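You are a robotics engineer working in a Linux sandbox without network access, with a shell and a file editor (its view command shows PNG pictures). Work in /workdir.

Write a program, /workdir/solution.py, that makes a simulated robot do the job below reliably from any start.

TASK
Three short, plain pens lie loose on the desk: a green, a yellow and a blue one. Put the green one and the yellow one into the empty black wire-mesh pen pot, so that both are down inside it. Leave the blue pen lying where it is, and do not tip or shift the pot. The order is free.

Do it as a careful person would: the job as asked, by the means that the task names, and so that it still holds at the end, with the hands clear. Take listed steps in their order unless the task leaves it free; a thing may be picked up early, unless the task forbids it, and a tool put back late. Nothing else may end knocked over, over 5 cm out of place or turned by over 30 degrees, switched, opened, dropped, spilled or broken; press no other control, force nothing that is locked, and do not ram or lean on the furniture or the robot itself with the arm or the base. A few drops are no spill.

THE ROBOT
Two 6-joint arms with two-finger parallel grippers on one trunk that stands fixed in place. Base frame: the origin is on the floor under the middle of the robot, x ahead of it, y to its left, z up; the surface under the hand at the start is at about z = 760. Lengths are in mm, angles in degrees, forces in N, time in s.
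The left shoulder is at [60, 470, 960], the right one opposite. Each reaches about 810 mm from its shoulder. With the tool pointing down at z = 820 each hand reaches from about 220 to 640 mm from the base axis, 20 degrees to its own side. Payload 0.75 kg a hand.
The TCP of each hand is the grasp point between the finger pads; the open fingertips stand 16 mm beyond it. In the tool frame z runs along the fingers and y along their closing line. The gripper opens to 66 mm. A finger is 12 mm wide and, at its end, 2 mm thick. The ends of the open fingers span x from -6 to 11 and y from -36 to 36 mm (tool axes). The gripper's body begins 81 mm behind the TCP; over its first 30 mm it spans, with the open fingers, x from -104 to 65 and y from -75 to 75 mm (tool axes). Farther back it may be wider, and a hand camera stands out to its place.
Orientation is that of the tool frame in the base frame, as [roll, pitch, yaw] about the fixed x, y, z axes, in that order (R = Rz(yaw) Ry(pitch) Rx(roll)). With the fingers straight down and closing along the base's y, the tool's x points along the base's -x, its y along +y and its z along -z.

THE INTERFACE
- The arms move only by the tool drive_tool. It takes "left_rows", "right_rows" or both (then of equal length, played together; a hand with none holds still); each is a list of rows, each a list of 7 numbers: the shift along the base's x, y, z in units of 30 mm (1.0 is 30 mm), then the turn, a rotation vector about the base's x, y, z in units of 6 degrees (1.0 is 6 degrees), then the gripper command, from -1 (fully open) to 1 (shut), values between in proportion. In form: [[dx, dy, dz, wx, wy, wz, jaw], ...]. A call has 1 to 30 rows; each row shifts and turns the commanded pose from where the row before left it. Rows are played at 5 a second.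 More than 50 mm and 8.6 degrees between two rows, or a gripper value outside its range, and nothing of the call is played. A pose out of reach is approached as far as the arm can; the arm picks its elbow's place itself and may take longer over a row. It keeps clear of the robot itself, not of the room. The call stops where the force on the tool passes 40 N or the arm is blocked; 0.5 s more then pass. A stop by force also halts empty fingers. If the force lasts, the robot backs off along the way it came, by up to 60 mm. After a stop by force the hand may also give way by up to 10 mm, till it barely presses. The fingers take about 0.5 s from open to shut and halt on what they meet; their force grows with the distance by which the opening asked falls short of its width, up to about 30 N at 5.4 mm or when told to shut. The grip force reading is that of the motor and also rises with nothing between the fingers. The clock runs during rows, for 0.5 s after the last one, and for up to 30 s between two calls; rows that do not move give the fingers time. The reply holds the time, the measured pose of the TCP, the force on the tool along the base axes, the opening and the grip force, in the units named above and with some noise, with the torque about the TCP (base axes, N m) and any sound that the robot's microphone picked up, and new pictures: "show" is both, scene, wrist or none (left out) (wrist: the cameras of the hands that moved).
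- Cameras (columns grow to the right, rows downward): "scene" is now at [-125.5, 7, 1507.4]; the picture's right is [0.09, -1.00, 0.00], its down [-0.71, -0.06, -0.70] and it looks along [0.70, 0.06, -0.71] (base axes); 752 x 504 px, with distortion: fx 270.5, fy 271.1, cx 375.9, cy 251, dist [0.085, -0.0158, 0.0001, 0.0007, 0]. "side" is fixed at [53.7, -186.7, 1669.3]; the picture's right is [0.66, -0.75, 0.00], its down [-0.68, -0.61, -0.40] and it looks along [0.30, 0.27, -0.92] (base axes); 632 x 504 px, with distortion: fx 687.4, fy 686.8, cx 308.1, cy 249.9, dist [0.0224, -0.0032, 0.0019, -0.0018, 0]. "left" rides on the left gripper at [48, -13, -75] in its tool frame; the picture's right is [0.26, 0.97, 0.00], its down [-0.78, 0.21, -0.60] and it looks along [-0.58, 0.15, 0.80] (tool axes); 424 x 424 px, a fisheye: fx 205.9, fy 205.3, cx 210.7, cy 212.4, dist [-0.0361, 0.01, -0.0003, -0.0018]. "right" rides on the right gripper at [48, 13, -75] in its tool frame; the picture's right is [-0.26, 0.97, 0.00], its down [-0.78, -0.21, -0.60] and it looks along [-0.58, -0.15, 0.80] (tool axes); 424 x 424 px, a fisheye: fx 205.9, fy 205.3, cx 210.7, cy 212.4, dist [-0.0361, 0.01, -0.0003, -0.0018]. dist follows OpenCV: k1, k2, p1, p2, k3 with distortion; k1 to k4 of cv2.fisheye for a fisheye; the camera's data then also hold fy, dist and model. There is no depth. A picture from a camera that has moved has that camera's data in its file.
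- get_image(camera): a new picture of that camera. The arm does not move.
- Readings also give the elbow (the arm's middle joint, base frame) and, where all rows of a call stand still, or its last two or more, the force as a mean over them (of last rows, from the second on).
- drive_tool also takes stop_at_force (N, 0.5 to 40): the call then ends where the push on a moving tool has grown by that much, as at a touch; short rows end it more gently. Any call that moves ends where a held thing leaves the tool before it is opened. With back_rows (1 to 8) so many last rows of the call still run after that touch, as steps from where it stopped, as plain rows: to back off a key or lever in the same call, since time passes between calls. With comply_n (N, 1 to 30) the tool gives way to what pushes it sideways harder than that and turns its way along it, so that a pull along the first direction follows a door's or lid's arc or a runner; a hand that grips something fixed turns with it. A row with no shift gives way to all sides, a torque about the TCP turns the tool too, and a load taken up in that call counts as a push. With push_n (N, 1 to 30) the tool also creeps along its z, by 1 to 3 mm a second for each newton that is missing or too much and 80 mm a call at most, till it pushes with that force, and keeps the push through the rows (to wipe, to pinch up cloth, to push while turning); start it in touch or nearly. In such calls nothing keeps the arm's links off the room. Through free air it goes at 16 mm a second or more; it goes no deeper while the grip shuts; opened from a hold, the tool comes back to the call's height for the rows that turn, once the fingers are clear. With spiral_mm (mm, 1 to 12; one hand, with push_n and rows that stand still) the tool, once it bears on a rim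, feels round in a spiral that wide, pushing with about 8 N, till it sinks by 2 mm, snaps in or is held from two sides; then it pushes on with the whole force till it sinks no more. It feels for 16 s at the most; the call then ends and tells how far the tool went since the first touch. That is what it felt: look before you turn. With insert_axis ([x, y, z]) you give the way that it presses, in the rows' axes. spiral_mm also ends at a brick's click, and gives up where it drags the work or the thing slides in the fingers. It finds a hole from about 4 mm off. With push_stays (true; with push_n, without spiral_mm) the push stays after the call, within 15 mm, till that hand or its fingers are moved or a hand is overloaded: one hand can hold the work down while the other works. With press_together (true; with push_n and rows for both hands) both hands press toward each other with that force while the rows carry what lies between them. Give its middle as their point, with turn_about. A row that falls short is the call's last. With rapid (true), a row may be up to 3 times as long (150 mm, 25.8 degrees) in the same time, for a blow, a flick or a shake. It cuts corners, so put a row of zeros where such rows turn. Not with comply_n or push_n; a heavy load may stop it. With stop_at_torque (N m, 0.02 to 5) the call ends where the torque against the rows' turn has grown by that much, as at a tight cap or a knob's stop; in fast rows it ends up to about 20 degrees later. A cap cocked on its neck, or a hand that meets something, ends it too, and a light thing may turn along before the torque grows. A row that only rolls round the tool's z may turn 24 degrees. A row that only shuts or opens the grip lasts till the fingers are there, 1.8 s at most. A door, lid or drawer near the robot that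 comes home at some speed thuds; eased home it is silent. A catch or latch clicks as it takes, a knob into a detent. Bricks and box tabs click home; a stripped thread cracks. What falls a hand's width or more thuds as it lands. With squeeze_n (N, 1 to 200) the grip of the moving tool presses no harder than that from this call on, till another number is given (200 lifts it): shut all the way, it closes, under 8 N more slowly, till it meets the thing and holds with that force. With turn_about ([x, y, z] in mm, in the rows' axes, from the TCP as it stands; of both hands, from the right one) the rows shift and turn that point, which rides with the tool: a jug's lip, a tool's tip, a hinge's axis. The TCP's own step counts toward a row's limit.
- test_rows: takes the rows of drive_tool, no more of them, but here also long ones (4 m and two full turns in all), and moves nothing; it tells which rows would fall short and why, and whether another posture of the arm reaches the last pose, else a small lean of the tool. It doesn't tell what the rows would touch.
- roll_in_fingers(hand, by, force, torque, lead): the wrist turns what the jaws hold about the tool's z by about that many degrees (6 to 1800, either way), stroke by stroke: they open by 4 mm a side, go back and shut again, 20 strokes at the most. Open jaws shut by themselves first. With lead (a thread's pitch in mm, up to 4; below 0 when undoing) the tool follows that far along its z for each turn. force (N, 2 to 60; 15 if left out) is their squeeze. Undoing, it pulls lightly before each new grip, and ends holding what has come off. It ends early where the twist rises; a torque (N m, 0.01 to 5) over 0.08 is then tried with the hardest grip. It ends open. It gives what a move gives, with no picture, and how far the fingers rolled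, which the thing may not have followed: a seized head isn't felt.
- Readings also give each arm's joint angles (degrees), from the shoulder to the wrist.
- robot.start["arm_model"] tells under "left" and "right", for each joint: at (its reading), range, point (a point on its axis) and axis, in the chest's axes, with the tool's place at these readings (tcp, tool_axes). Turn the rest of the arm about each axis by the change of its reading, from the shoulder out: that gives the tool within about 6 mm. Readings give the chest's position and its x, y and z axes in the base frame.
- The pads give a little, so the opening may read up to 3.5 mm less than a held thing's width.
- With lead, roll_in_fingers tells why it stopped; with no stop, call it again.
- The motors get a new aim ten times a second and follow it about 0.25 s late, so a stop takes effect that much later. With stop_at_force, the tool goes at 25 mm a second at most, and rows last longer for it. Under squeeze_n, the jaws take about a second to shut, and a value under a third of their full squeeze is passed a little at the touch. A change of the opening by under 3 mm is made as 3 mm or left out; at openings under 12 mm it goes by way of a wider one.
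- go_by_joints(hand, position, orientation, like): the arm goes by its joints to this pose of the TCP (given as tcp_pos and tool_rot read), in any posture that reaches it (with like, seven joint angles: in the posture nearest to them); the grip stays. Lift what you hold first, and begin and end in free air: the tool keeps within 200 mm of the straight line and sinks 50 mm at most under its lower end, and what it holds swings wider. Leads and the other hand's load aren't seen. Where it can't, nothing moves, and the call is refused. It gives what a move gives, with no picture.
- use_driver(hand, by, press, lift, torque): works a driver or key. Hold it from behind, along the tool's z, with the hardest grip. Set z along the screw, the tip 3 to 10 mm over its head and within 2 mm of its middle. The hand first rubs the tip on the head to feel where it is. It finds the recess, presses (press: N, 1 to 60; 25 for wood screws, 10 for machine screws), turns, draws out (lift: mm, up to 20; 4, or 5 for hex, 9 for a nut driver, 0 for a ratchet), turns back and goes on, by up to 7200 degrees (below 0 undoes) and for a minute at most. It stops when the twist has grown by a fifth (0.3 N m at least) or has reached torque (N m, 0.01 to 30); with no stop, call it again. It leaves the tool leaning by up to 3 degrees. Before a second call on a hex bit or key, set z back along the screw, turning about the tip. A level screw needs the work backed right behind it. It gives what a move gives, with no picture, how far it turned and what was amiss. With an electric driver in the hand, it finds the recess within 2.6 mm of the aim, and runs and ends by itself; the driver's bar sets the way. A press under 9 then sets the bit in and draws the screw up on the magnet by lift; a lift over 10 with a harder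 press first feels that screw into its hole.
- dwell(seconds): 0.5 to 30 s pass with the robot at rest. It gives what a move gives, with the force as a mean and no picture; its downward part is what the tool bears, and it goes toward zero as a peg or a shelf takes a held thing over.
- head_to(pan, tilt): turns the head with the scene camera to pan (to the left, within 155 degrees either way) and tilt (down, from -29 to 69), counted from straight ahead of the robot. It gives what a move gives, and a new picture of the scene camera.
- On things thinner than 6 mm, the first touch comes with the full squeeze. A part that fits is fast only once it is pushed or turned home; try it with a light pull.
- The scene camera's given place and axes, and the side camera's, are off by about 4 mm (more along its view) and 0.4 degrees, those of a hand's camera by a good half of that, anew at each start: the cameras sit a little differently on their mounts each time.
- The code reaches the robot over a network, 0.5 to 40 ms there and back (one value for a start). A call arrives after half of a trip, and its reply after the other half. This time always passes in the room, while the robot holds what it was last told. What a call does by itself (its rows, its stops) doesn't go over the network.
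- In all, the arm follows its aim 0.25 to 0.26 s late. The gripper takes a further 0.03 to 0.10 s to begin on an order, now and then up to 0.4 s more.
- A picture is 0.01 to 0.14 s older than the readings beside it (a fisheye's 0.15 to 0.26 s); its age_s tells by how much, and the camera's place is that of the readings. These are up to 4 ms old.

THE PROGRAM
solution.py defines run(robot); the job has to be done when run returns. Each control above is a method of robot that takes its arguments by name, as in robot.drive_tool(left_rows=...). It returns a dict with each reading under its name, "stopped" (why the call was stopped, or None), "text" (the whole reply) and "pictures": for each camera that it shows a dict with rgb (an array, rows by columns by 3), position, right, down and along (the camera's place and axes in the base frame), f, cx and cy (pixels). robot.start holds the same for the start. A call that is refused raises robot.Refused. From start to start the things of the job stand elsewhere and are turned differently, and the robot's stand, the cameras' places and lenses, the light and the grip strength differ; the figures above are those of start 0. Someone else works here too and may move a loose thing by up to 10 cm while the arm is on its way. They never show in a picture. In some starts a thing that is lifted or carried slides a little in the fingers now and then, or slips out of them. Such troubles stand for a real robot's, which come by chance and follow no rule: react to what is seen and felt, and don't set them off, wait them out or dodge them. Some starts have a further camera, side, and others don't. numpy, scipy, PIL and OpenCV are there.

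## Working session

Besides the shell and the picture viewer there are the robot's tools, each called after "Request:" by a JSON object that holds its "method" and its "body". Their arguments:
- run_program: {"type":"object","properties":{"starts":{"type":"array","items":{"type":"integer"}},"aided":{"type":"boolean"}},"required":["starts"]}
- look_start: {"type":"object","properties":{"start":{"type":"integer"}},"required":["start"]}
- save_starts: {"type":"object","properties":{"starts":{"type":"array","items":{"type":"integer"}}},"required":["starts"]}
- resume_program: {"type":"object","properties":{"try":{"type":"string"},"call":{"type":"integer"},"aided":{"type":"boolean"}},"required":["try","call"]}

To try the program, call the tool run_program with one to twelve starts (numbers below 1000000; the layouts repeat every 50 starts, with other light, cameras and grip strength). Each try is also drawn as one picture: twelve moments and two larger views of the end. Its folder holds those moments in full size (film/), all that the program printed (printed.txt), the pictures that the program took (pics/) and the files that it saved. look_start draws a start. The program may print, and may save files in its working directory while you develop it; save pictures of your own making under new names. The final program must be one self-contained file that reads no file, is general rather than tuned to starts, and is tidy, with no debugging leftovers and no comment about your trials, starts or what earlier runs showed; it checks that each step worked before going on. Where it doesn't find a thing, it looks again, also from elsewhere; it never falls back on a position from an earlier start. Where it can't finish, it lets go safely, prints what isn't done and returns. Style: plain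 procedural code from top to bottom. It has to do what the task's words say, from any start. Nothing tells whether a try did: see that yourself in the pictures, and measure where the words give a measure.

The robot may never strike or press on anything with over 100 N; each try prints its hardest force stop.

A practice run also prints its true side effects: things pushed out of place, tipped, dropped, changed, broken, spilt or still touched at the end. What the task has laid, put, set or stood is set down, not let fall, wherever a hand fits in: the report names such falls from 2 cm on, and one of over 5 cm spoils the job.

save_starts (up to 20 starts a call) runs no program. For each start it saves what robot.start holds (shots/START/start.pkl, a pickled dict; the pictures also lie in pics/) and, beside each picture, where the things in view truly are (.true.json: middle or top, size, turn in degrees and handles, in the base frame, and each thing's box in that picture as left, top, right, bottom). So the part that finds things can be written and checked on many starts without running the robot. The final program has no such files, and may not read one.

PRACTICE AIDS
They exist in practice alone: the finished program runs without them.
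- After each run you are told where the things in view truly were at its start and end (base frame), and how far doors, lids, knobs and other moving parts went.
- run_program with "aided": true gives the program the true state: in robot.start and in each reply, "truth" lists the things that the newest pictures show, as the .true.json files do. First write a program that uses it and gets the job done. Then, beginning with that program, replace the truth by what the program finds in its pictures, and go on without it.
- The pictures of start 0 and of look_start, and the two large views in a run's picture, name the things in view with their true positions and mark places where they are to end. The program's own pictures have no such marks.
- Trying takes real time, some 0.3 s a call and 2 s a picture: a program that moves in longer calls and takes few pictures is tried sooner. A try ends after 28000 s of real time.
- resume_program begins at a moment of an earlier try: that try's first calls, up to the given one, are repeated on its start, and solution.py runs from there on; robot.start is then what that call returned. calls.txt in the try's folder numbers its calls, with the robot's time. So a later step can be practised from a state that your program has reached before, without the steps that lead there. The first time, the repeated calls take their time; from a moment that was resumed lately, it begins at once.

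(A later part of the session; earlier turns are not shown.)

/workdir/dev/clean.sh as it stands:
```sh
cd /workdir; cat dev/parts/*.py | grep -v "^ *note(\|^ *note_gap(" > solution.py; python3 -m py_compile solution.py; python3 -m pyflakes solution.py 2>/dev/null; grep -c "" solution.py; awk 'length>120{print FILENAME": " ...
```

Request:
{"method": "run_program", "body": {"starts": [500,501,503,504,506,507,508,509,510,511], "aided": true}}

```text
start 500: the program ran to its end; ended at 198 s after 110 calls; force stops 0; side effects: none; picture: runs/034_start500/film.png
truly, at the start (base frame, mm): green mini pen middle [400.0, -120.0, 763.0], turned -70.0 degrees; pen pot middle [356.0, 36.0, 809.0], turned -93.0 degrees; yellow mini pen middle [400.0, 120.0, 763.0], turned -110.0 degrees; blue mini pen middle [400.0, 220.0, 763.0], turned -110.0 degrees; floral pocket mirror middle [541.0, -145.0, 765.0], turned -130.0 degrees; cream note card middle [540.0, 190.0, 761.0], turned -90.0 degrees; paste brush middle [323.0, 400.0, 765.0], turned -90.0 degrees; grey floral bag clip lever middle [570.0, -232.0, 781.0], turned to -0.0 degrees (shut 0.0, open 20.0); grey floral bag clip middle [572.0, -230.0, 775.0], turned -55.0 degrees; lemon print bag clip lever middle [577.0, -268.0, 781.0], turned to -0.0 degrees (shut 0.0, open 20.0); lemon print bag clip middle [580.0, -267.0, 775.0], turned -69.0 degrees; ink pad lid middle [534.0, 380.0, 775.0], turned to -0.0 degrees (shut 0.0, open 178.0); order pad middle [585.0, 40.0, 764.0], turned -86.0 degrees; paper flower middle [590.0, 285.0, 760.0], turned -80.0 degrees; ink pad middle [534.0, 380.0, 767.0], turned -90.0 degrees; pink flower magnet middle [638.0, -202.0, 783.0], turned -90.0 degrees
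truly, at the end (base frame, mm): green mini pen middle [356.0, 35.0, 784.0], turned 162.0 degrees; pen pot middle [356.0, 36.0, 809.0], turned -93.0 degrees; yellow mini pen middle [349.0, 31.0, 786.0], turned 45.0 degrees; paste brush middle [323.0, 400.0, 765.0], turned -90.0 degrees; blue mini pen middle [400.0, 220.0, 763.0], turned -110.0 degrees; ink pad lid middle [534.0, 380.0, 775.0], turned to -0.0 degrees (shut 0.0, open 178.0); ink pad middle [534.0, 380.0, 767.0], turned -90.0 degrees; long marker cap middle [571.0, -368.0, 775.0], turned 83.0 degrees; lemon print bag clip lever middle [577.0, -268.0, 781.0], turned to -0.0 degrees (shut 0.0, open 20.0); grey floral bag clip lever middle [570.0, -232.0, 781.0], turned to -0.0 degrees (shut 0.0, open 20.0); lemon print bag clip middle [580.0, -267.0, 775.0], turned -69.0 degrees; rubber stamp middle [550.0, 490.0, 799.0], turned -90.0 degrees; grey floral bag clip middle [572.0, -230.0, 775.0], turned -55.0 degrees; cream note card middle [540.0, 190.0, 761.0], turned -90.0 degrees; paper flower middle [590.0, 285.0, 760.0], turned -80.0 degrees; lilac crystal pen middle [605.0, -352.0, 774.0], turned 85.0 degrees
truly, parts that move: grey floral bag clip lever turns from 0 (shut) to 20 (open) degrees: -0 at the start, -0 to -0 on the way, -0 at the end; lemon print bag clip lever turns from 0 (shut) to 20 (open) degrees: -0 at the start, -0 to -0 on the way, -0 at the end; ink pad lid turns from 0 (shut) to 178 (open) degrees: -0 at the start, -0 to -0 on the way, -0 at the end
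Done: the green and the yellow pen are in the pot.

start 501: the program ran to its end; ended at 196 s after 107 calls; force stops 0; side effects: none; picture: runs/034_start501/film.png
truly, at the start (base frame, mm): green mini pen middle [400.0, -120.0, 763.0], turned -70.0 degrees; pen pot middle [400.0, -19.0, 809.0], turned 28.0 degrees; yellow mini pen middle [400.0, 120.0, 763.0], turned -110.0 degrees; blue mini pen middle [400.0, 220.0, 763.0], turned -110.0 degrees; cream note card middle [540.0, 190.0, 761.0], turned -90.0 degrees; floral pocket mirror middle [541.0, -145.0, 765.0], turned -130.0 degrees; order pad middle [585.0, 40.0, 764.0], turned -86.0 degrees; grey floral bag clip lever middle [570.0, -232.0, 781.0], turned to -0.0 degrees (shut 0.0, open 20.0); paste brush middle [323.0, 400.0, 765.0], turned -90.0 degrees; lemon print bag clip lever middle [577.0, -268.0, 781.0], turned to -0.0 degrees (shut 0.0, open 20.0); lemon print bag clip middle [580.0, -267.0, 775.0], turned -69.0 degrees; paper flower middle [590.0, 285.0, 760.0], turned -80.0 degrees; green note card middle [640.0, 190.0, 761.0], turned -90.0 degrees; ink pad lid middle [534.0, 380.0, 775.0], turned to -0.0 degrees (shut 0.0, open 178.0); pink flower magnet middle [638.0, -202.0, 783.0], turned -90.0 degrees; yellow flower magnet middle [636.0, -226.0, 783.0], turned -90.0 degrees
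truly, at the end (base frame, mm): green mini pen middle [400.0, -19.0, 783.0], turned 145.0 degrees; pen pot middle [400.0, -19.0, 809.0], turned 28.0 degrees; yellow mini pen middle [394.0, -23.0, 787.0], turned 179.0 degrees; paste brush middle [323.0, 400.0, 765.0], turned -90.0 degrees; blue mini pen middle [400.0, 220.0, 763.0], turned -110.0 degrees; ink pad lid middle [534.0, 380.0, 775.0], turned to -0.0 degrees (shut 0.0, open 178.0); long marker cap middle [571.0, -368.0, 775.0], turned 83.0 degrees; ink pad middle [534.0, 380.0, 767.0], turned -90.0 degrees; lemon print bag clip lever middle [577.0, -268.0, 781.0], turned to -0.0 degrees (shut 0.0, open 20.0); grey floral bag clip lever middle [570.0, -232.0, 781.0], turned to -0.0 degrees (shut 0.0, open 20.0); lemon print bag clip middle [580.0, -267.0, 775.0], turned -69.0 degrees; lilac crystal pen middle [605.0, -352.0, 774.0], turned 85.0 degrees; rubber stamp middle [550.0, 490.0, 799.0], turned -90.0 degrees; cream note card middle [540.0, 190.0, 761.0], turned -90.0 degrees; teal highlighter middle [629.0, -320.0, 776.0], turned 82.0 degrees; white pencil middle [625.0, -363.0, 774.0], turned 83.0 degrees
truly, parts that move: grey floral bag clip lever turns from 0 (shut) to 20 (open) degrees: -0 at the start, -0 to -0 on the way, -0 at the end; lemon print bag clip lever turns from 0 (shut) to 20 (open) degrees: -0 at the start, -0 to -0 on the way, -0 at the end; ink pad lid turns from 0 (shut) to 178 (open) degrees: -0 at the start, -0 to -0 on the way, -0 at the end; top left drawer cabinet drawer slides from 0 (shut) to 315 (open) mm: 0 at the start, 0 to 0 on the way, 0 at the end
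Done: the green and the yellow pen are in the pot.

start 503: the program ran to its end; ended at 196 s after 107 calls; force stops 0; side effects: none; picture: runs/034_start503/film.png
truly, at the start (base frame, mm): green mini pen middle [400.0, -70.0, 763.0], turned -70.0 degrees; pen pot middle [328.0, 63.0, 809.0], turned -132.0 degrees; yellow mini pen middle [400.0, 170.0, 763.0], turned -110.0 degrees; blue mini pen middle [400.0, 270.0, 763.0], turned -110.0 degrees; cream note card middle [540.0, 240.0, 761.0], turned -90.0 degrees; paste brush middle [323.0, 450.0, 765.0], turned -90.0 degrees; order pad middle [585.0, 90.0, 764.0], turned -86.0 degrees; paper flower middle [590.0, 335.0, 760.0], turned -80.0 degrees; ink pad lid middle [534.0, 430.0, 775.0], turned to -0.0 degrees (shut 0.0, open 178.0); ink pad middle [534.0, 430.0, 767.0], turned -90.0 degrees; green note card middle [640.0, 240.0, 761.0], turned -90.0 degrees; floral pocket mirror middle [541.0, -95.0, 765.0], turned -130.0 degrees; lemon print bag clip lever middle [577.0, -218.0, 781.0], turned to -0.0 degrees (shut 0.0, open 20.0)
truly, at the end (base frame, mm): green mini pen middle [327.0, 63.0, 784.0], turned 143.0 degrees; pen pot middle [328.0, 63.0, 809.0], turned -132.0 degrees; yellow mini pen middle [320.0, 59.0, 786.0], turned 22.0 degrees; blue mini pen middle [400.0, 270.0, 763.0], turned -110.0 degrees; paste brush middle [323.0, 450.0, 765.0], turned -90.0 degrees; ink pad lid middle [534.0, 430.0, 775.0], turned to -0.0 degrees (shut 0.0, open 178.0); ink pad middle [534.0, 430.0, 767.0], turned -90.0 degrees; long marker cap middle [571.0, -318.0, 775.0], turned 83.0 degrees; cream note card middle [540.0, 240.0, 761.0], turned -90.0 degrees; lemon print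 bag clip lever middle [577.0, -218.0, 781.0], turned to -0.0 degrees (shut 0.0, open 20.0); grey floral bag clip lever middle [570.0, -182.0, 781.0], turned to -0.0 degrees (shut 0.0, open 20.0); paper flower middle [590.0, 335.0, 760.0], turned -80.0 degrees; lilac crystal pen middle [605.0, -302.0, 774.0], turned 85.0 degrees; white pencil middle [625.0, -313.0, 774.0], turned 83.0 degrees; teal highlighter middle [629.0, -271.0, 776.0], turned 82.0 degrees; rubber stamp middle [550.0, 540.0, 799.0], turned -90.0 degrees
truly, parts that move: ink pad lid turns from 0 (shut) to 178 (open) degrees: -0 at the start, -0 to -0 on the way, -0 at the end; lemon print bag clip lever turns from 0 (shut) to 20 (open) degrees: -0 at the start, -0 to -0 on the way, -0 at the end; grey floral bag clip lever turns from 0 (shut) to 20 (open) degrees: -0 at the start, -0 to -0 on the way, -0 at the end; correction tape supply reel turns from 0 (shut) to 360 (open) degrees: -0 at the start, -0 to -0 on the way, -0 at the end
Done: the green and the yellow pen are in the pot.

start 504: the program ran to its end; ended at 200 s after 108 calls; force stops 0; side effects: none; picture: runs/034_start504/film.png
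truly, at the start (base frame, mm): green mini pen middle [400.0, -120.0, 763.0], turned -70.0 degrees; pen pot middle [453.0, -34.0, 809.0], turned -92.0 degrees; yellow mini pen middle [400.0, 120.0, 763.0], turned -110.0 degrees; blue mini pen middle [400.0, 220.0, 763.0], turned -110.0 degrees; cream note card middle [540.0, 190.0, 761.0], turned -90.0 degrees; paste brush middle [323.0, 400.0, 765.0], turned -90.0 degrees; order pad middle [585.0, 40.0, 764.0], turned -86.0 degrees; ink pad lid middle [534.0, 380.0, 775.0], turned to -0.0 degrees (shut 0.0, open 178.0); paper flower middle [590.0, 285.0, 760.0], turned -80.0 degrees; floral pocket mirror middle [541.0, -145.0, 765.0], turned -130.0 degrees; ink pad middle [534.0, 380.0, 767.0], turned -90.0 degrees; green note card middle [640.0, 190.0, 761.0], turned -90.0 degrees
truly, at the end (base frame, mm): green mini pen middle [453.0, -34.0, 783.0], turned 154.0 degrees; pen pot middle [453.0, -34.0, 809.0], turned -92.0 degrees; yellow mini pen middle [451.0, -43.0, 786.0], turned 92.0 degrees; paste brush middle [323.0, 400.0, 765.0], turned -90.0 degrees; blue mini pen middle [400.0, 220.0, 763.0], turned -110.0 degrees; ink pad lid middle [534.0, 380.0, 775.0], turned to -0.0 degrees (shut 0.0, open 178.0); long marker cap middle [571.0, -368.0, 775.0], turned 83.0 degrees; ink pad middle [534.0, 380.0, 767.0], turned -90.0 degrees; lemon print bag clip lever middle [577.0, -268.0, 781.0], turned to -0.0 degrees (shut 0.0, open 20.0); grey floral bag clip lever middle [569.0, -232.0, 781.0], turned to -0.0 degrees (shut 0.0, open 20.0); lemon print bag clip middle [580.0, -267.0, 775.0], turned -69.0 degrees; grey floral bag clip middle [571.0, -230.0, 775.0], turned -55.0 degrees; lilac crystal pen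 middle [605.0, -352.0, 774.0], turned 85.0 degrees; cream note card middle [540.0, 190.0, 761.0], turned -90.0 degrees; floral pocket mirror middle [541.0, -145.0, 765.0], turned -130.0 degrees; rubber stamp middle [550.0, 490.0, 799.0], turned -90.0 degrees
truly, parts that move: ink pad lid turns from 0 (shut) to 178 (open) degrees: -0 at the start, -0 to -0 on the way, -0 at the end; lemon print bag clip lever turns from 0 (shut) to 20 (open) degrees: -0 at the start, -0 to -0 on the way, -0 at the end; grey floral bag clip lever turns from 0 (shut) to 20 (open) degrees: -0 at the start, -0 to -0 on the way, -0 at the end; blue pocket notebook cover turns from 0 (shut) to 175 (open) degrees: -0 at the start, -0 to -0 on the way, -0 at the end
Done: the green and the yellow pen are in the pot.

start 506: the program ran to its end; ended at 193 s after 107 calls; force stops 0; side effects: none; picture: runs/034_start506/film.png
truly, at the start (base frame, mm): green mini pen middle [450.0, -70.0, 763.0], turned -70.0 degrees; pen pot middle [368.0, 43.0, 809.0], turned -163.0 degrees; yellow mini pen middle [450.0, 170.0, 763.0], turned -110.0 degrees; blue mini pen middle [450.0, 270.0, 763.0], turned -110.0 degrees; cream note card middle [590.0, 240.0, 761.0], turned -90.0 degrees; paste brush middle [373.0, 450.0, 765.0], turned -90.0 degrees; order pad middle [635.0, 90.0, 764.0], turned -86.0 degrees; ink pad lid middle [584.0, 430.0, 775.0], turned to -0.0 degrees (shut 0.0, open 178.0); paper flower middle [640.0, 335.0, 760.0], turned -80.0 degrees; ink pad middle [584.0, 430.0, 767.0], turned -90.0 degrees; green note card middle [690.0, 240.0, 761.0], turned -90.0 degrees; floral pocket mirror middle [591.0, -95.0, 765.0], turned -130.0 degrees
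truly, at the end (base frame, mm): green mini pen middle [367.0, 43.0, 785.0], turned 162.0 degrees; pen pot middle [368.0, 43.0, 809.0], turned -163.0 degrees; yellow mini pen middle [361.0, 36.0, 788.0], turned 44.0 degrees; paste brush middle [373.0, 450.0, 765.0], turned -90.0 degrees; blue mini pen middle [450.0, 270.0, 763.0], turned -110.0 degrees; ink pad lid middle [584.0, 430.0, 775.0], turned to -0.0 degrees (shut 0.0, open 178.0); ink pad middle [584.0, 430.0, 767.0], turned -90.0 degrees; long marker cap middle [621.0, -318.0, 775.0], turned 83.0 degrees; cream note card middle [590.0, 240.0, 761.0], turned -90.0 degrees; lemon print bag clip lever middle [627.0, -218.0, 781.0], turned to -0.0 degrees (shut 0.0, open 20.0); lemon print bag clip middle [630.0, -217.0, 775.0], turned -69.0 degrees; grey floral bag clip lever middle [620.0, -182.0, 781.0], turned to -0.0 degrees (shut 0.0, open 20.0); grey floral bag clip middle [621.0, -180.0, 775.0], turned -55.0 degrees; paper flower middle [640.0, 335.0, 760.0], turned -80.0 degrees; lilac crystal pen middle [655.0, -302.0, 774.0], turned 85.0 degrees; white pencil middle [675.0, -313.0, 774.0], turned 83.0 degrees
truly, parts that move: ink pad lid turns from 0 (shut) to 178 (open) degrees: -0 at the start, -0 to -0 on the way, -0 at the end; lemon print bag clip lever turns from 0 (shut) to 20 (open) degrees: -0 at the start, -0 to -0 on the way, -0 at the end; grey floral bag clip lever turns from 0 (shut) to 20 (open) degrees: -0 at the start, -0 to -0 on the way, -0 at the end; top left drawer cabinet drawer slides from 0 (shut) to 315 (open) mm: 0 at the start, 0 to 0 on the way, 0 at the end
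Done: the green and the yellow pen are in the pot.

start 507: the program ran to its end; ended at 197 s after 107 calls; force stops 0; side effects: none; picture: runs/034_start507/film.png
truly, at the start (base frame, mm): green mini pen middle [400.0, -120.0, 763.0], turned -70.0 degrees; pen pot middle [340.0, 28.0, 809.0], turned 39.0 degrees; yellow mini pen middle [400.0, 120.0, 763.0], turned -110.0 degrees; blue mini pen middle [400.0, 220.0, 763.0], turned -110.0 degrees; cream note card middle [540.0, 190.0, 761.0], turned -90.0 degrees; paste brush middle [323.0, 400.0, 765.0], turned -90.0 degrees; floral pocket mirror middle [541.0, -145.0, 765.0], turned -130.0 degrees; grey floral bag clip lever middle [570.0, -232.0, 781.0], turned to -0.0 degrees (shut 0.0, open 20.0); ink pad lid middle [534.0, 380.0, 775.0], turned to -0.0 degrees (shut 0.0, open 178.0); order pad middle [585.0, 40.0, 764.0], turned -86.0 degrees; lemon print bag clip lever middle [577.0, -268.0, 781.0], turned to -0.0 degrees (shut 0.0, open 20.0); paper flower middle [590.0, 285.0, 760.0], turned -80.0 degrees; ink pad middle [534.0, 380.0, 767.0], turned -90.0 degrees; lemon print bag clip middle [580.0, -267.0, 775.0], turned -69.0 degrees; green note card middle [640.0, 190.0, 761.0], turned -90.0 degrees; yellow flower magnet middle [636.0, -226.0, 783.0], turned -90.0 degrees
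truly, at the end (base frame, mm): green mini pen middle [340.0, 28.0, 784.0], turned 157.0 degrees; pen pot middle [340.0, 28.0, 809.0], turned 39.0 degrees; yellow mini pen middle [334.0, 23.0, 787.0], turned 55.0 degrees; paste brush middle [323.0, 400.0, 765.0], turned -90.0 degrees; blue mini pen middle [400.0, 220.0, 763.0], turned -110.0 degrees; ink pad lid middle [534.0, 380.0, 775.0], turned to -0.0 degrees (shut 0.0, open 178.0); ink pad middle [534.0, 380.0, 767.0], turned -90.0 degrees; long marker cap middle [571.0, -368.0, 775.0], turned 83.0 degrees; lemon print bag clip lever middle [577.0, -268.0, 781.0], turned to -0.0 degrees (shut 0.0, open 20.0); grey floral bag clip lever middle [570.0, -232.0, 781.0], turned to -0.0 degrees (shut 0.0, open 20.0); lemon print bag clip middle [580.0, -267.0, 775.0], turned -69.0 degrees; rubber stamp middle [550.0, 490.0, 799.0], turned -90.0 degrees; cream note card middle [540.0, 190.0, 761.0], turned -90.0 degrees; lilac crystal pen middle [605.0, -352.0, 774.0], turned 85.0 degrees; paper flower middle [590.0, 285.0, 760.0], turned -80.0 degrees; floral pocket mirror middle [541.0, -145.0, 765.0], turned -130.0 degrees
truly, parts that move: grey floral bag clip lever turns from 0 (shut) to 20 (open) degrees: -0 at the start, -0 to -0 on the way, -0 at the end; ink pad lid turns from 0 (shut) to 178 (open) degrees: -0 at the start, -0 to -0 on the way, -0 at the end; lemon print bag clip lever turns from 0 (shut) to 20 (open) degrees: -0 at the start, -0 to -0 on the way, -0 at the end; top left drawer cabinet drawer slides from 0 (shut) to 315 (open) mm: 0 at the start, 0 to 0 on the way, 0 at the end
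Done: the green and the yellow pen are in the pot.

start 508: the program ran to its end; ended at 193 s after 107 calls; force stops 0; side effects: none; picture: runs/034_start508/film.png
truly, at the start (base frame, mm): green mini pen middle [400.0, -120.0, 763.0], turned -70.0 degrees; pen pot middle [387.0, 13.0, 809.0], turned -169.0 degrees; yellow mini pen middle [400.0, 120.0, 763.0], turned -110.0 degrees; blue mini pen middle [400.0, 220.0, 763.0], turned -110.0 degrees; floral pocket mirror middle [541.0, -145.0, 765.0], turned -130.0 degrees; paste brush middle [323.0, 400.0, 765.0], turned -90.0 degrees; cream note card middle [540.0, 190.0, 761.0], turned -90.0 degrees; grey floral bag clip lever middle [570.0, -232.0, 781.0], turned to -0.0 degrees (shut 0.0, open 20.0); grey floral bag clip middle [572.0, -230.0, 775.0], turned -55.0 degrees; lemon print bag clip lever middle [577.0, -268.0, 781.0], turned to -0.0 degrees (shut 0.0, open 20.0); lemon print bag clip middle [580.0, -267.0, 775.0], turned -69.0 degrees; ink pad lid middle [534.0, 380.0, 775.0], turned to -0.0 degrees (shut 0.0, open 178.0); order pad middle [585.0, 40.0, 764.0], turned -86.0 degrees; ink pad middle [534.0, 380.0, 767.0], turned -90.0 degrees; paper flower middle [590.0, 285.0, 760.0], turned -80.0 degrees; pink flower magnet middle [638.0, -202.0, 783.0], turned -90.0 degrees
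truly, at the end (base frame, mm): green mini pen middle [385.0, 14.0, 785.0], turned 158.0 degrees; pen pot middle [387.0, 13.0, 809.0], turned -169.0 degrees; yellow mini pen middle [378.0, 10.0, 787.0], turned 12.0 degrees; paste brush middle [323.0, 400.0, 765.0], turned -90.0 degrees; blue mini pen middle [400.0, 220.0, 763.0], turned -110.0 degrees; ink pad lid middle [534.0, 380.0, 775.0], turned to -0.0 degrees (shut 0.0, open 178.0); ink pad middle [534.0, 380.0, 767.0], turned -90.0 degrees; long marker cap middle [571.0, -368.0, 775.0], turned 83.0 degrees; lemon print bag clip lever middle [577.0, -268.0, 781.0], turned to -0.0 degrees (shut 0.0, open 20.0); grey floral bag clip lever middle [570.0, -232.0, 781.0], turned to -0.0 degrees (shut 0.0, open 20.0); lemon print bag clip middle [580.0, -267.0, 775.0], turned -69.0 degrees; grey floral bag clip middle [572.0, -230.0, 775.0], turned -55.0 degrees; rubber stamp middle [550.0, 490.0, 799.0], turned -90.0 degrees; cream note card middle [540.0, 190.0, 761.0], turned -90.0 degrees; lilac crystal pen middle [605.0, -352.0, 774.0], turned 85.0 degrees; paper flower middle [590.0, 285.0, 760.0], turned -80.0 degrees
truly, parts that move: grey floral bag clip lever turns from 0 (shut) to 20 (open) degrees: -0 at the start, -0 to -0 on the way, -0 at the end; lemon print bag clip lever turns from 0 (shut) to 20 (open) degrees: -0 at the start, -0 to -0 on the way, -0 at the end; ink pad lid turns from 0 (shut) to 178 (open) degrees: -0 at the start, -0 to -0 on the way, -0 at the end
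Done: the green and the yellow pen are in the pot.

start 509: the program ran to its end; ended at 196 s after 108 calls; force stops 0; side effects: none; picture: runs/034_start509/film.png
truly, at the start (base frame, mm): green mini pen middle [400.0, -120.0, 763.0], turned -70.0 degrees; pen pot middle [377.0, 28.0, 809.0], turned 159.0 degrees; yellow mini pen middle [400.0, 120.0, 763.0], turned -110.0 degrees; blue mini pen middle [400.0, 220.0, 763.0], turned -110.0 degrees; floral pocket mirror middle [541.0, -145.0, 765.0], turned -130.0 degrees; cream note card middle [540.0, 190.0, 761.0], turned -90.0 degrees; lemon print bag clip lever middle [577.0, -268.0, 781.0], turned to -0.0 degrees (shut 0.0, open 20.0); paste brush middle [323.0, 400.0, 765.0], turned -90.0 degrees; order pad middle [585.0, 40.0, 764.0], turned -86.0 degrees; pink flower magnet middle [638.0, -202.0, 783.0], turned -90.0 degrees; paper flower middle [590.0, 285.0, 760.0], turned -80.0 degrees; ink pad lid middle [534.0, 380.0, 775.0], turned to -0.0 degrees (shut 0.0, open 178.0); long marker cap middle [571.0, -368.0, 775.0], turned 83.0 degrees; ink pad middle [534.0, 380.0, 767.0], turned -90.0 degrees; floral click pen middle [616.0, -306.0, 774.0], turned 85.0 degrees; mint sticky note pad middle [654.0, -217.0, 774.0], turned -85.0 degrees
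truly, at the end (base frame, mm): green mini pen middle [377.0, 28.0, 785.0], turned 89.0 degrees; pen pot middle [377.0, 28.0, 809.0], turned 159.0 degrees; yellow mini pen middle [370.0, 21.0, 787.0], turned 60.0 degrees; paste brush middle [323.0, 400.0, 765.0], turned -90.0 degrees; blue mini pen middle [400.0, 220.0, 763.0], turned -110.0 degrees; ink pad lid middle [534.0, 380.0, 775.0], turned to -0.0 degrees (shut 0.0, open 178.0); ink pad middle [534.0, 380.0, 767.0], turned -90.0 degrees; long marker cap middle [571.0, -368.0, 775.0], turned 83.0 degrees; lemon print bag clip lever middle [577.0, -268.0, 781.0], turned to -0.0 degrees (shut 0.0, open 20.0); grey floral bag clip lever middle [570.0, -232.0, 781.0], turned to -0.0 degrees (shut 0.0, open 20.0); cream note card middle [540.0, 190.0, 761.0], turned -90.0 degrees; lilac crystal pen middle [605.0, -352.0, 774.0], turned 85.0 degrees; rubber stamp middle [550.0, 490.0, 799.0], turned -90.0 degrees; floral pocket mirror middle [541.0, -145.0, 765.0], turned -130.0 degrees; teal highlighter middle [629.0, -320.0, 776.0], turned 82.0 degrees; white pencil middle [625.0, -363.0, 774.0], turned 83.0 degrees
truly, parts that move: lemon print bag clip lever turns from 0 (shut) to 20 (open) degrees: -0 at the start, -0 to -0 on the way, -0 at the end; ink pad lid turns from 0 (shut) to 178 (open) degrees: -0 at the start, -0 to -0 on the way, -0 at the end; correction tape supply reel turns from 0 (shut) to 360 (open) degrees: -0 at the start, -0 to -0 on the way, -0 at the end; grey floral bag clip lever turns from 0 (shut) to 20 (open) degrees: -0 at the start, -0 to -0 on the way, -0 at the end
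Done: the green and the yellow pen are in the pot.

start 510: the program ran to its end; ended at 196 s after 107 calls; force stops 0; side effects: none; picture: runs/034_start510/film.png
truly, at the start (base frame, mm): green mini pen middle [400.0, -120.0, 763.0], turned -70.0 degrees; pen pot middle [409.0, 4.0, 809.0], turned -162.0 degrees; yellow mini pen middle [400.0, 120.0, 763.0], turned -110.0 degrees; blue mini pen middle [400.0, 220.0, 763.0], turned -110.0 degrees; paste brush middle [323.0, 400.0, 765.0], turned -90.0 degrees; cream note card middle [540.0, 190.0, 761.0], turned -90.0 degrees; ink pad lid middle [534.0, 380.0, 775.0], turned to -0.0 degrees (shut 0.0, open 178.0); ink pad middle [534.0, 380.0, 767.0], turned -90.0 degrees; paper flower middle [590.0, 285.0, 760.0], turned -80.0 degrees; order pad middle [585.0, 40.0, 764.0], turned -86.0 degrees; green note card middle [640.0, 190.0, 761.0], turned -90.0 degrees; floral pocket mirror middle [541.0, -145.0, 765.0], turned -130.0 degrees
truly, at the end (base frame, mm): green mini pen middle [409.0, 4.0, 783.0], turned 150.0 degrees; pen pot middle [409.0, 4.0, 809.0], turned -162.0 degrees; yellow mini pen middle [401.0, -1.0, 786.0], turned 19.0 degrees; paste brush middle [323.0, 400.0, 765.0], turned -90.0 degrees; blue mini pen middle [400.0, 220.0, 763.0], turned -110.0 degrees; ink pad lid middle [534.0, 380.0, 775.0], turned to -0.0 degrees (shut 0.0, open 178.0); ink pad middle [534.0, 380.0, 767.0], turned -90.0 degrees; long marker cap middle [571.0, -368.0, 775.0], turned 83.0 degrees; lemon print bag clip lever middle [577.0, -268.0, 781.0], turned to -0.0 degrees (shut 0.0, open 20.0); grey floral bag clip lever middle [569.0, -232.0, 781.0], turned to -0.0 degrees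 (shut 0.0, open 20.0); lemon print bag clip middle [580.0, -267.0, 775.0], turned -69.0 degrees; grey floral bag clip middle [571.0, -230.0, 775.0], turned -55.0 degrees; rubber stamp middle [550.0, 490.0, 799.0], turned -90.0 degrees; cream note card middle [540.0, 190.0, 761.0], turned -90.0 degrees; lilac crystal pen middle [605.0, -352.0, 774.0], turned 85.0 degrees; paper flower middle [590.0, 285.0, 760.0], turned -80.0 degrees
truly, parts that move: ink pad lid turns from 0 (shut) to 178 (open) degrees: -0 at the start, -0 to -0 on the way, -0 at the end; lemon print bag clip lever turns from 0 (shut) to 20 (open) degrees: -0 at the start, -0 to -0 on the way, -0 at the end; grey floral bag clip lever turns from 0 (shut) to 20 (open) degrees: -0 at the start, -0 to -0 on the way, -0 at the end
Done: the green and the yellow pen are in the pot.

start 511: the program ran to its end; ended at 195 s after 109 calls; force stops 0; side effects: none; picture: runs/034_start511/film.png
truly, at the start (base frame, mm): green mini pen middle [400.0, -120.0, 763.0], turned -70.0 degrees; pen pot middle [366.0, 30.0, 809.0], turned -165.0 degrees; yellow mini pen middle [400.0, 120.0, 763.0], turned -110.0 degrees; blue mini pen middle [400.0, 220.0, 763.0], turned -110.0 degrees; floral pocket mirror middle [541.0, -145.0, 765.0], turned -130.0 degrees; paste brush middle [323.0, 400.0, 765.0], turned -90.0 degrees; cream note card middle [540.0, 190.0, 761.0], turned -90.0 degrees; grey floral bag clip lever middle [570.0, -232.0, 781.0], turned to -0.0 degrees (shut 0.0, open 20.0)
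truly, at the end (base frame, mm): green mini pen middle [366.0, 30.0, 783.0], turned 161.0 degrees; pen pot middle [366.0, 30.0, 809.0], turned -165.0 degrees; yellow mini pen middle [359.0, 26.0, 785.0], turned 137.0 degrees; paste brush middle [323.0, 400.0, 765.0], turned -90.0 degrees; blue mini pen middle [400.0, 220.0, 763.0], turned -110.0 degrees; ink pad lid middle [534.0, 380.0, 775.0], turned to -0.0 degrees (shut 0.0, open 178.0); ink pad middle [534.0, 380.0, 767.0], turned -90.0 degrees; long marker cap middle [571.0, -368.0, 775.0], turned 83.0 degrees; lemon print bag clip lever middle [577.0, -268.0, 781.0], turned to -0.0 degrees (shut 0.0, open 20.0); grey floral bag clip lever middle [570.0, -232.0, 781.0], turned to -0.0 degrees (shut 0.0, open 20.0); lemon print bag clip middle [580.0, -267.0, 775.0], turned -69.0 degrees; rubber stamp middle [550.0, 490.0, 799.0], turned -90.0 degrees; cream note card middle [540.0, 190.0, 761.0], turned -90.0 degrees; lilac crystal pen middle [605.0, -352.0, 774.0], turned 85.0 degrees; paper flower middle [590.0, 285.0, 760.0], turned -80.0 degrees; white pencil middle [625.0, -363.0, 774.0], turned 83.0 degrees
truly, parts that move: grey floral bag clip lever turns from 0 (shut) to 20 (open) degrees: -0 at the start, -0 to -0 on the way, -0 at the end; ink pad lid turns from 0 (shut) to 178 (open) degrees: -0 at the start, -0 to -0 on the way, -0 at the end; lemon print bag clip lever turns from 0 (shut) to 20 (open) degrees: -0 at the start, -0 to -0 on the way, -0 at the end; top left drawer cabinet drawer slides from 0 (shut) to 315 (open) mm: 0 at the start, 0 to 0 on the way, 0 at the end
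Done: the green and the yellow pen are in the pot.
```

```bash
cd /workdir && sh dev/clean.sh && wc -l solution.py && python3 -m py_compile solution.py && grep -n "note\|pickle\|open(" solution.py | head
```

```text
933
9:Lengths are in mm, angles in degrees, places in the base frame unless noted.
933 solution.py
9:Lengths are in mm, angles in degrees, places in the base frame unless noted.
```

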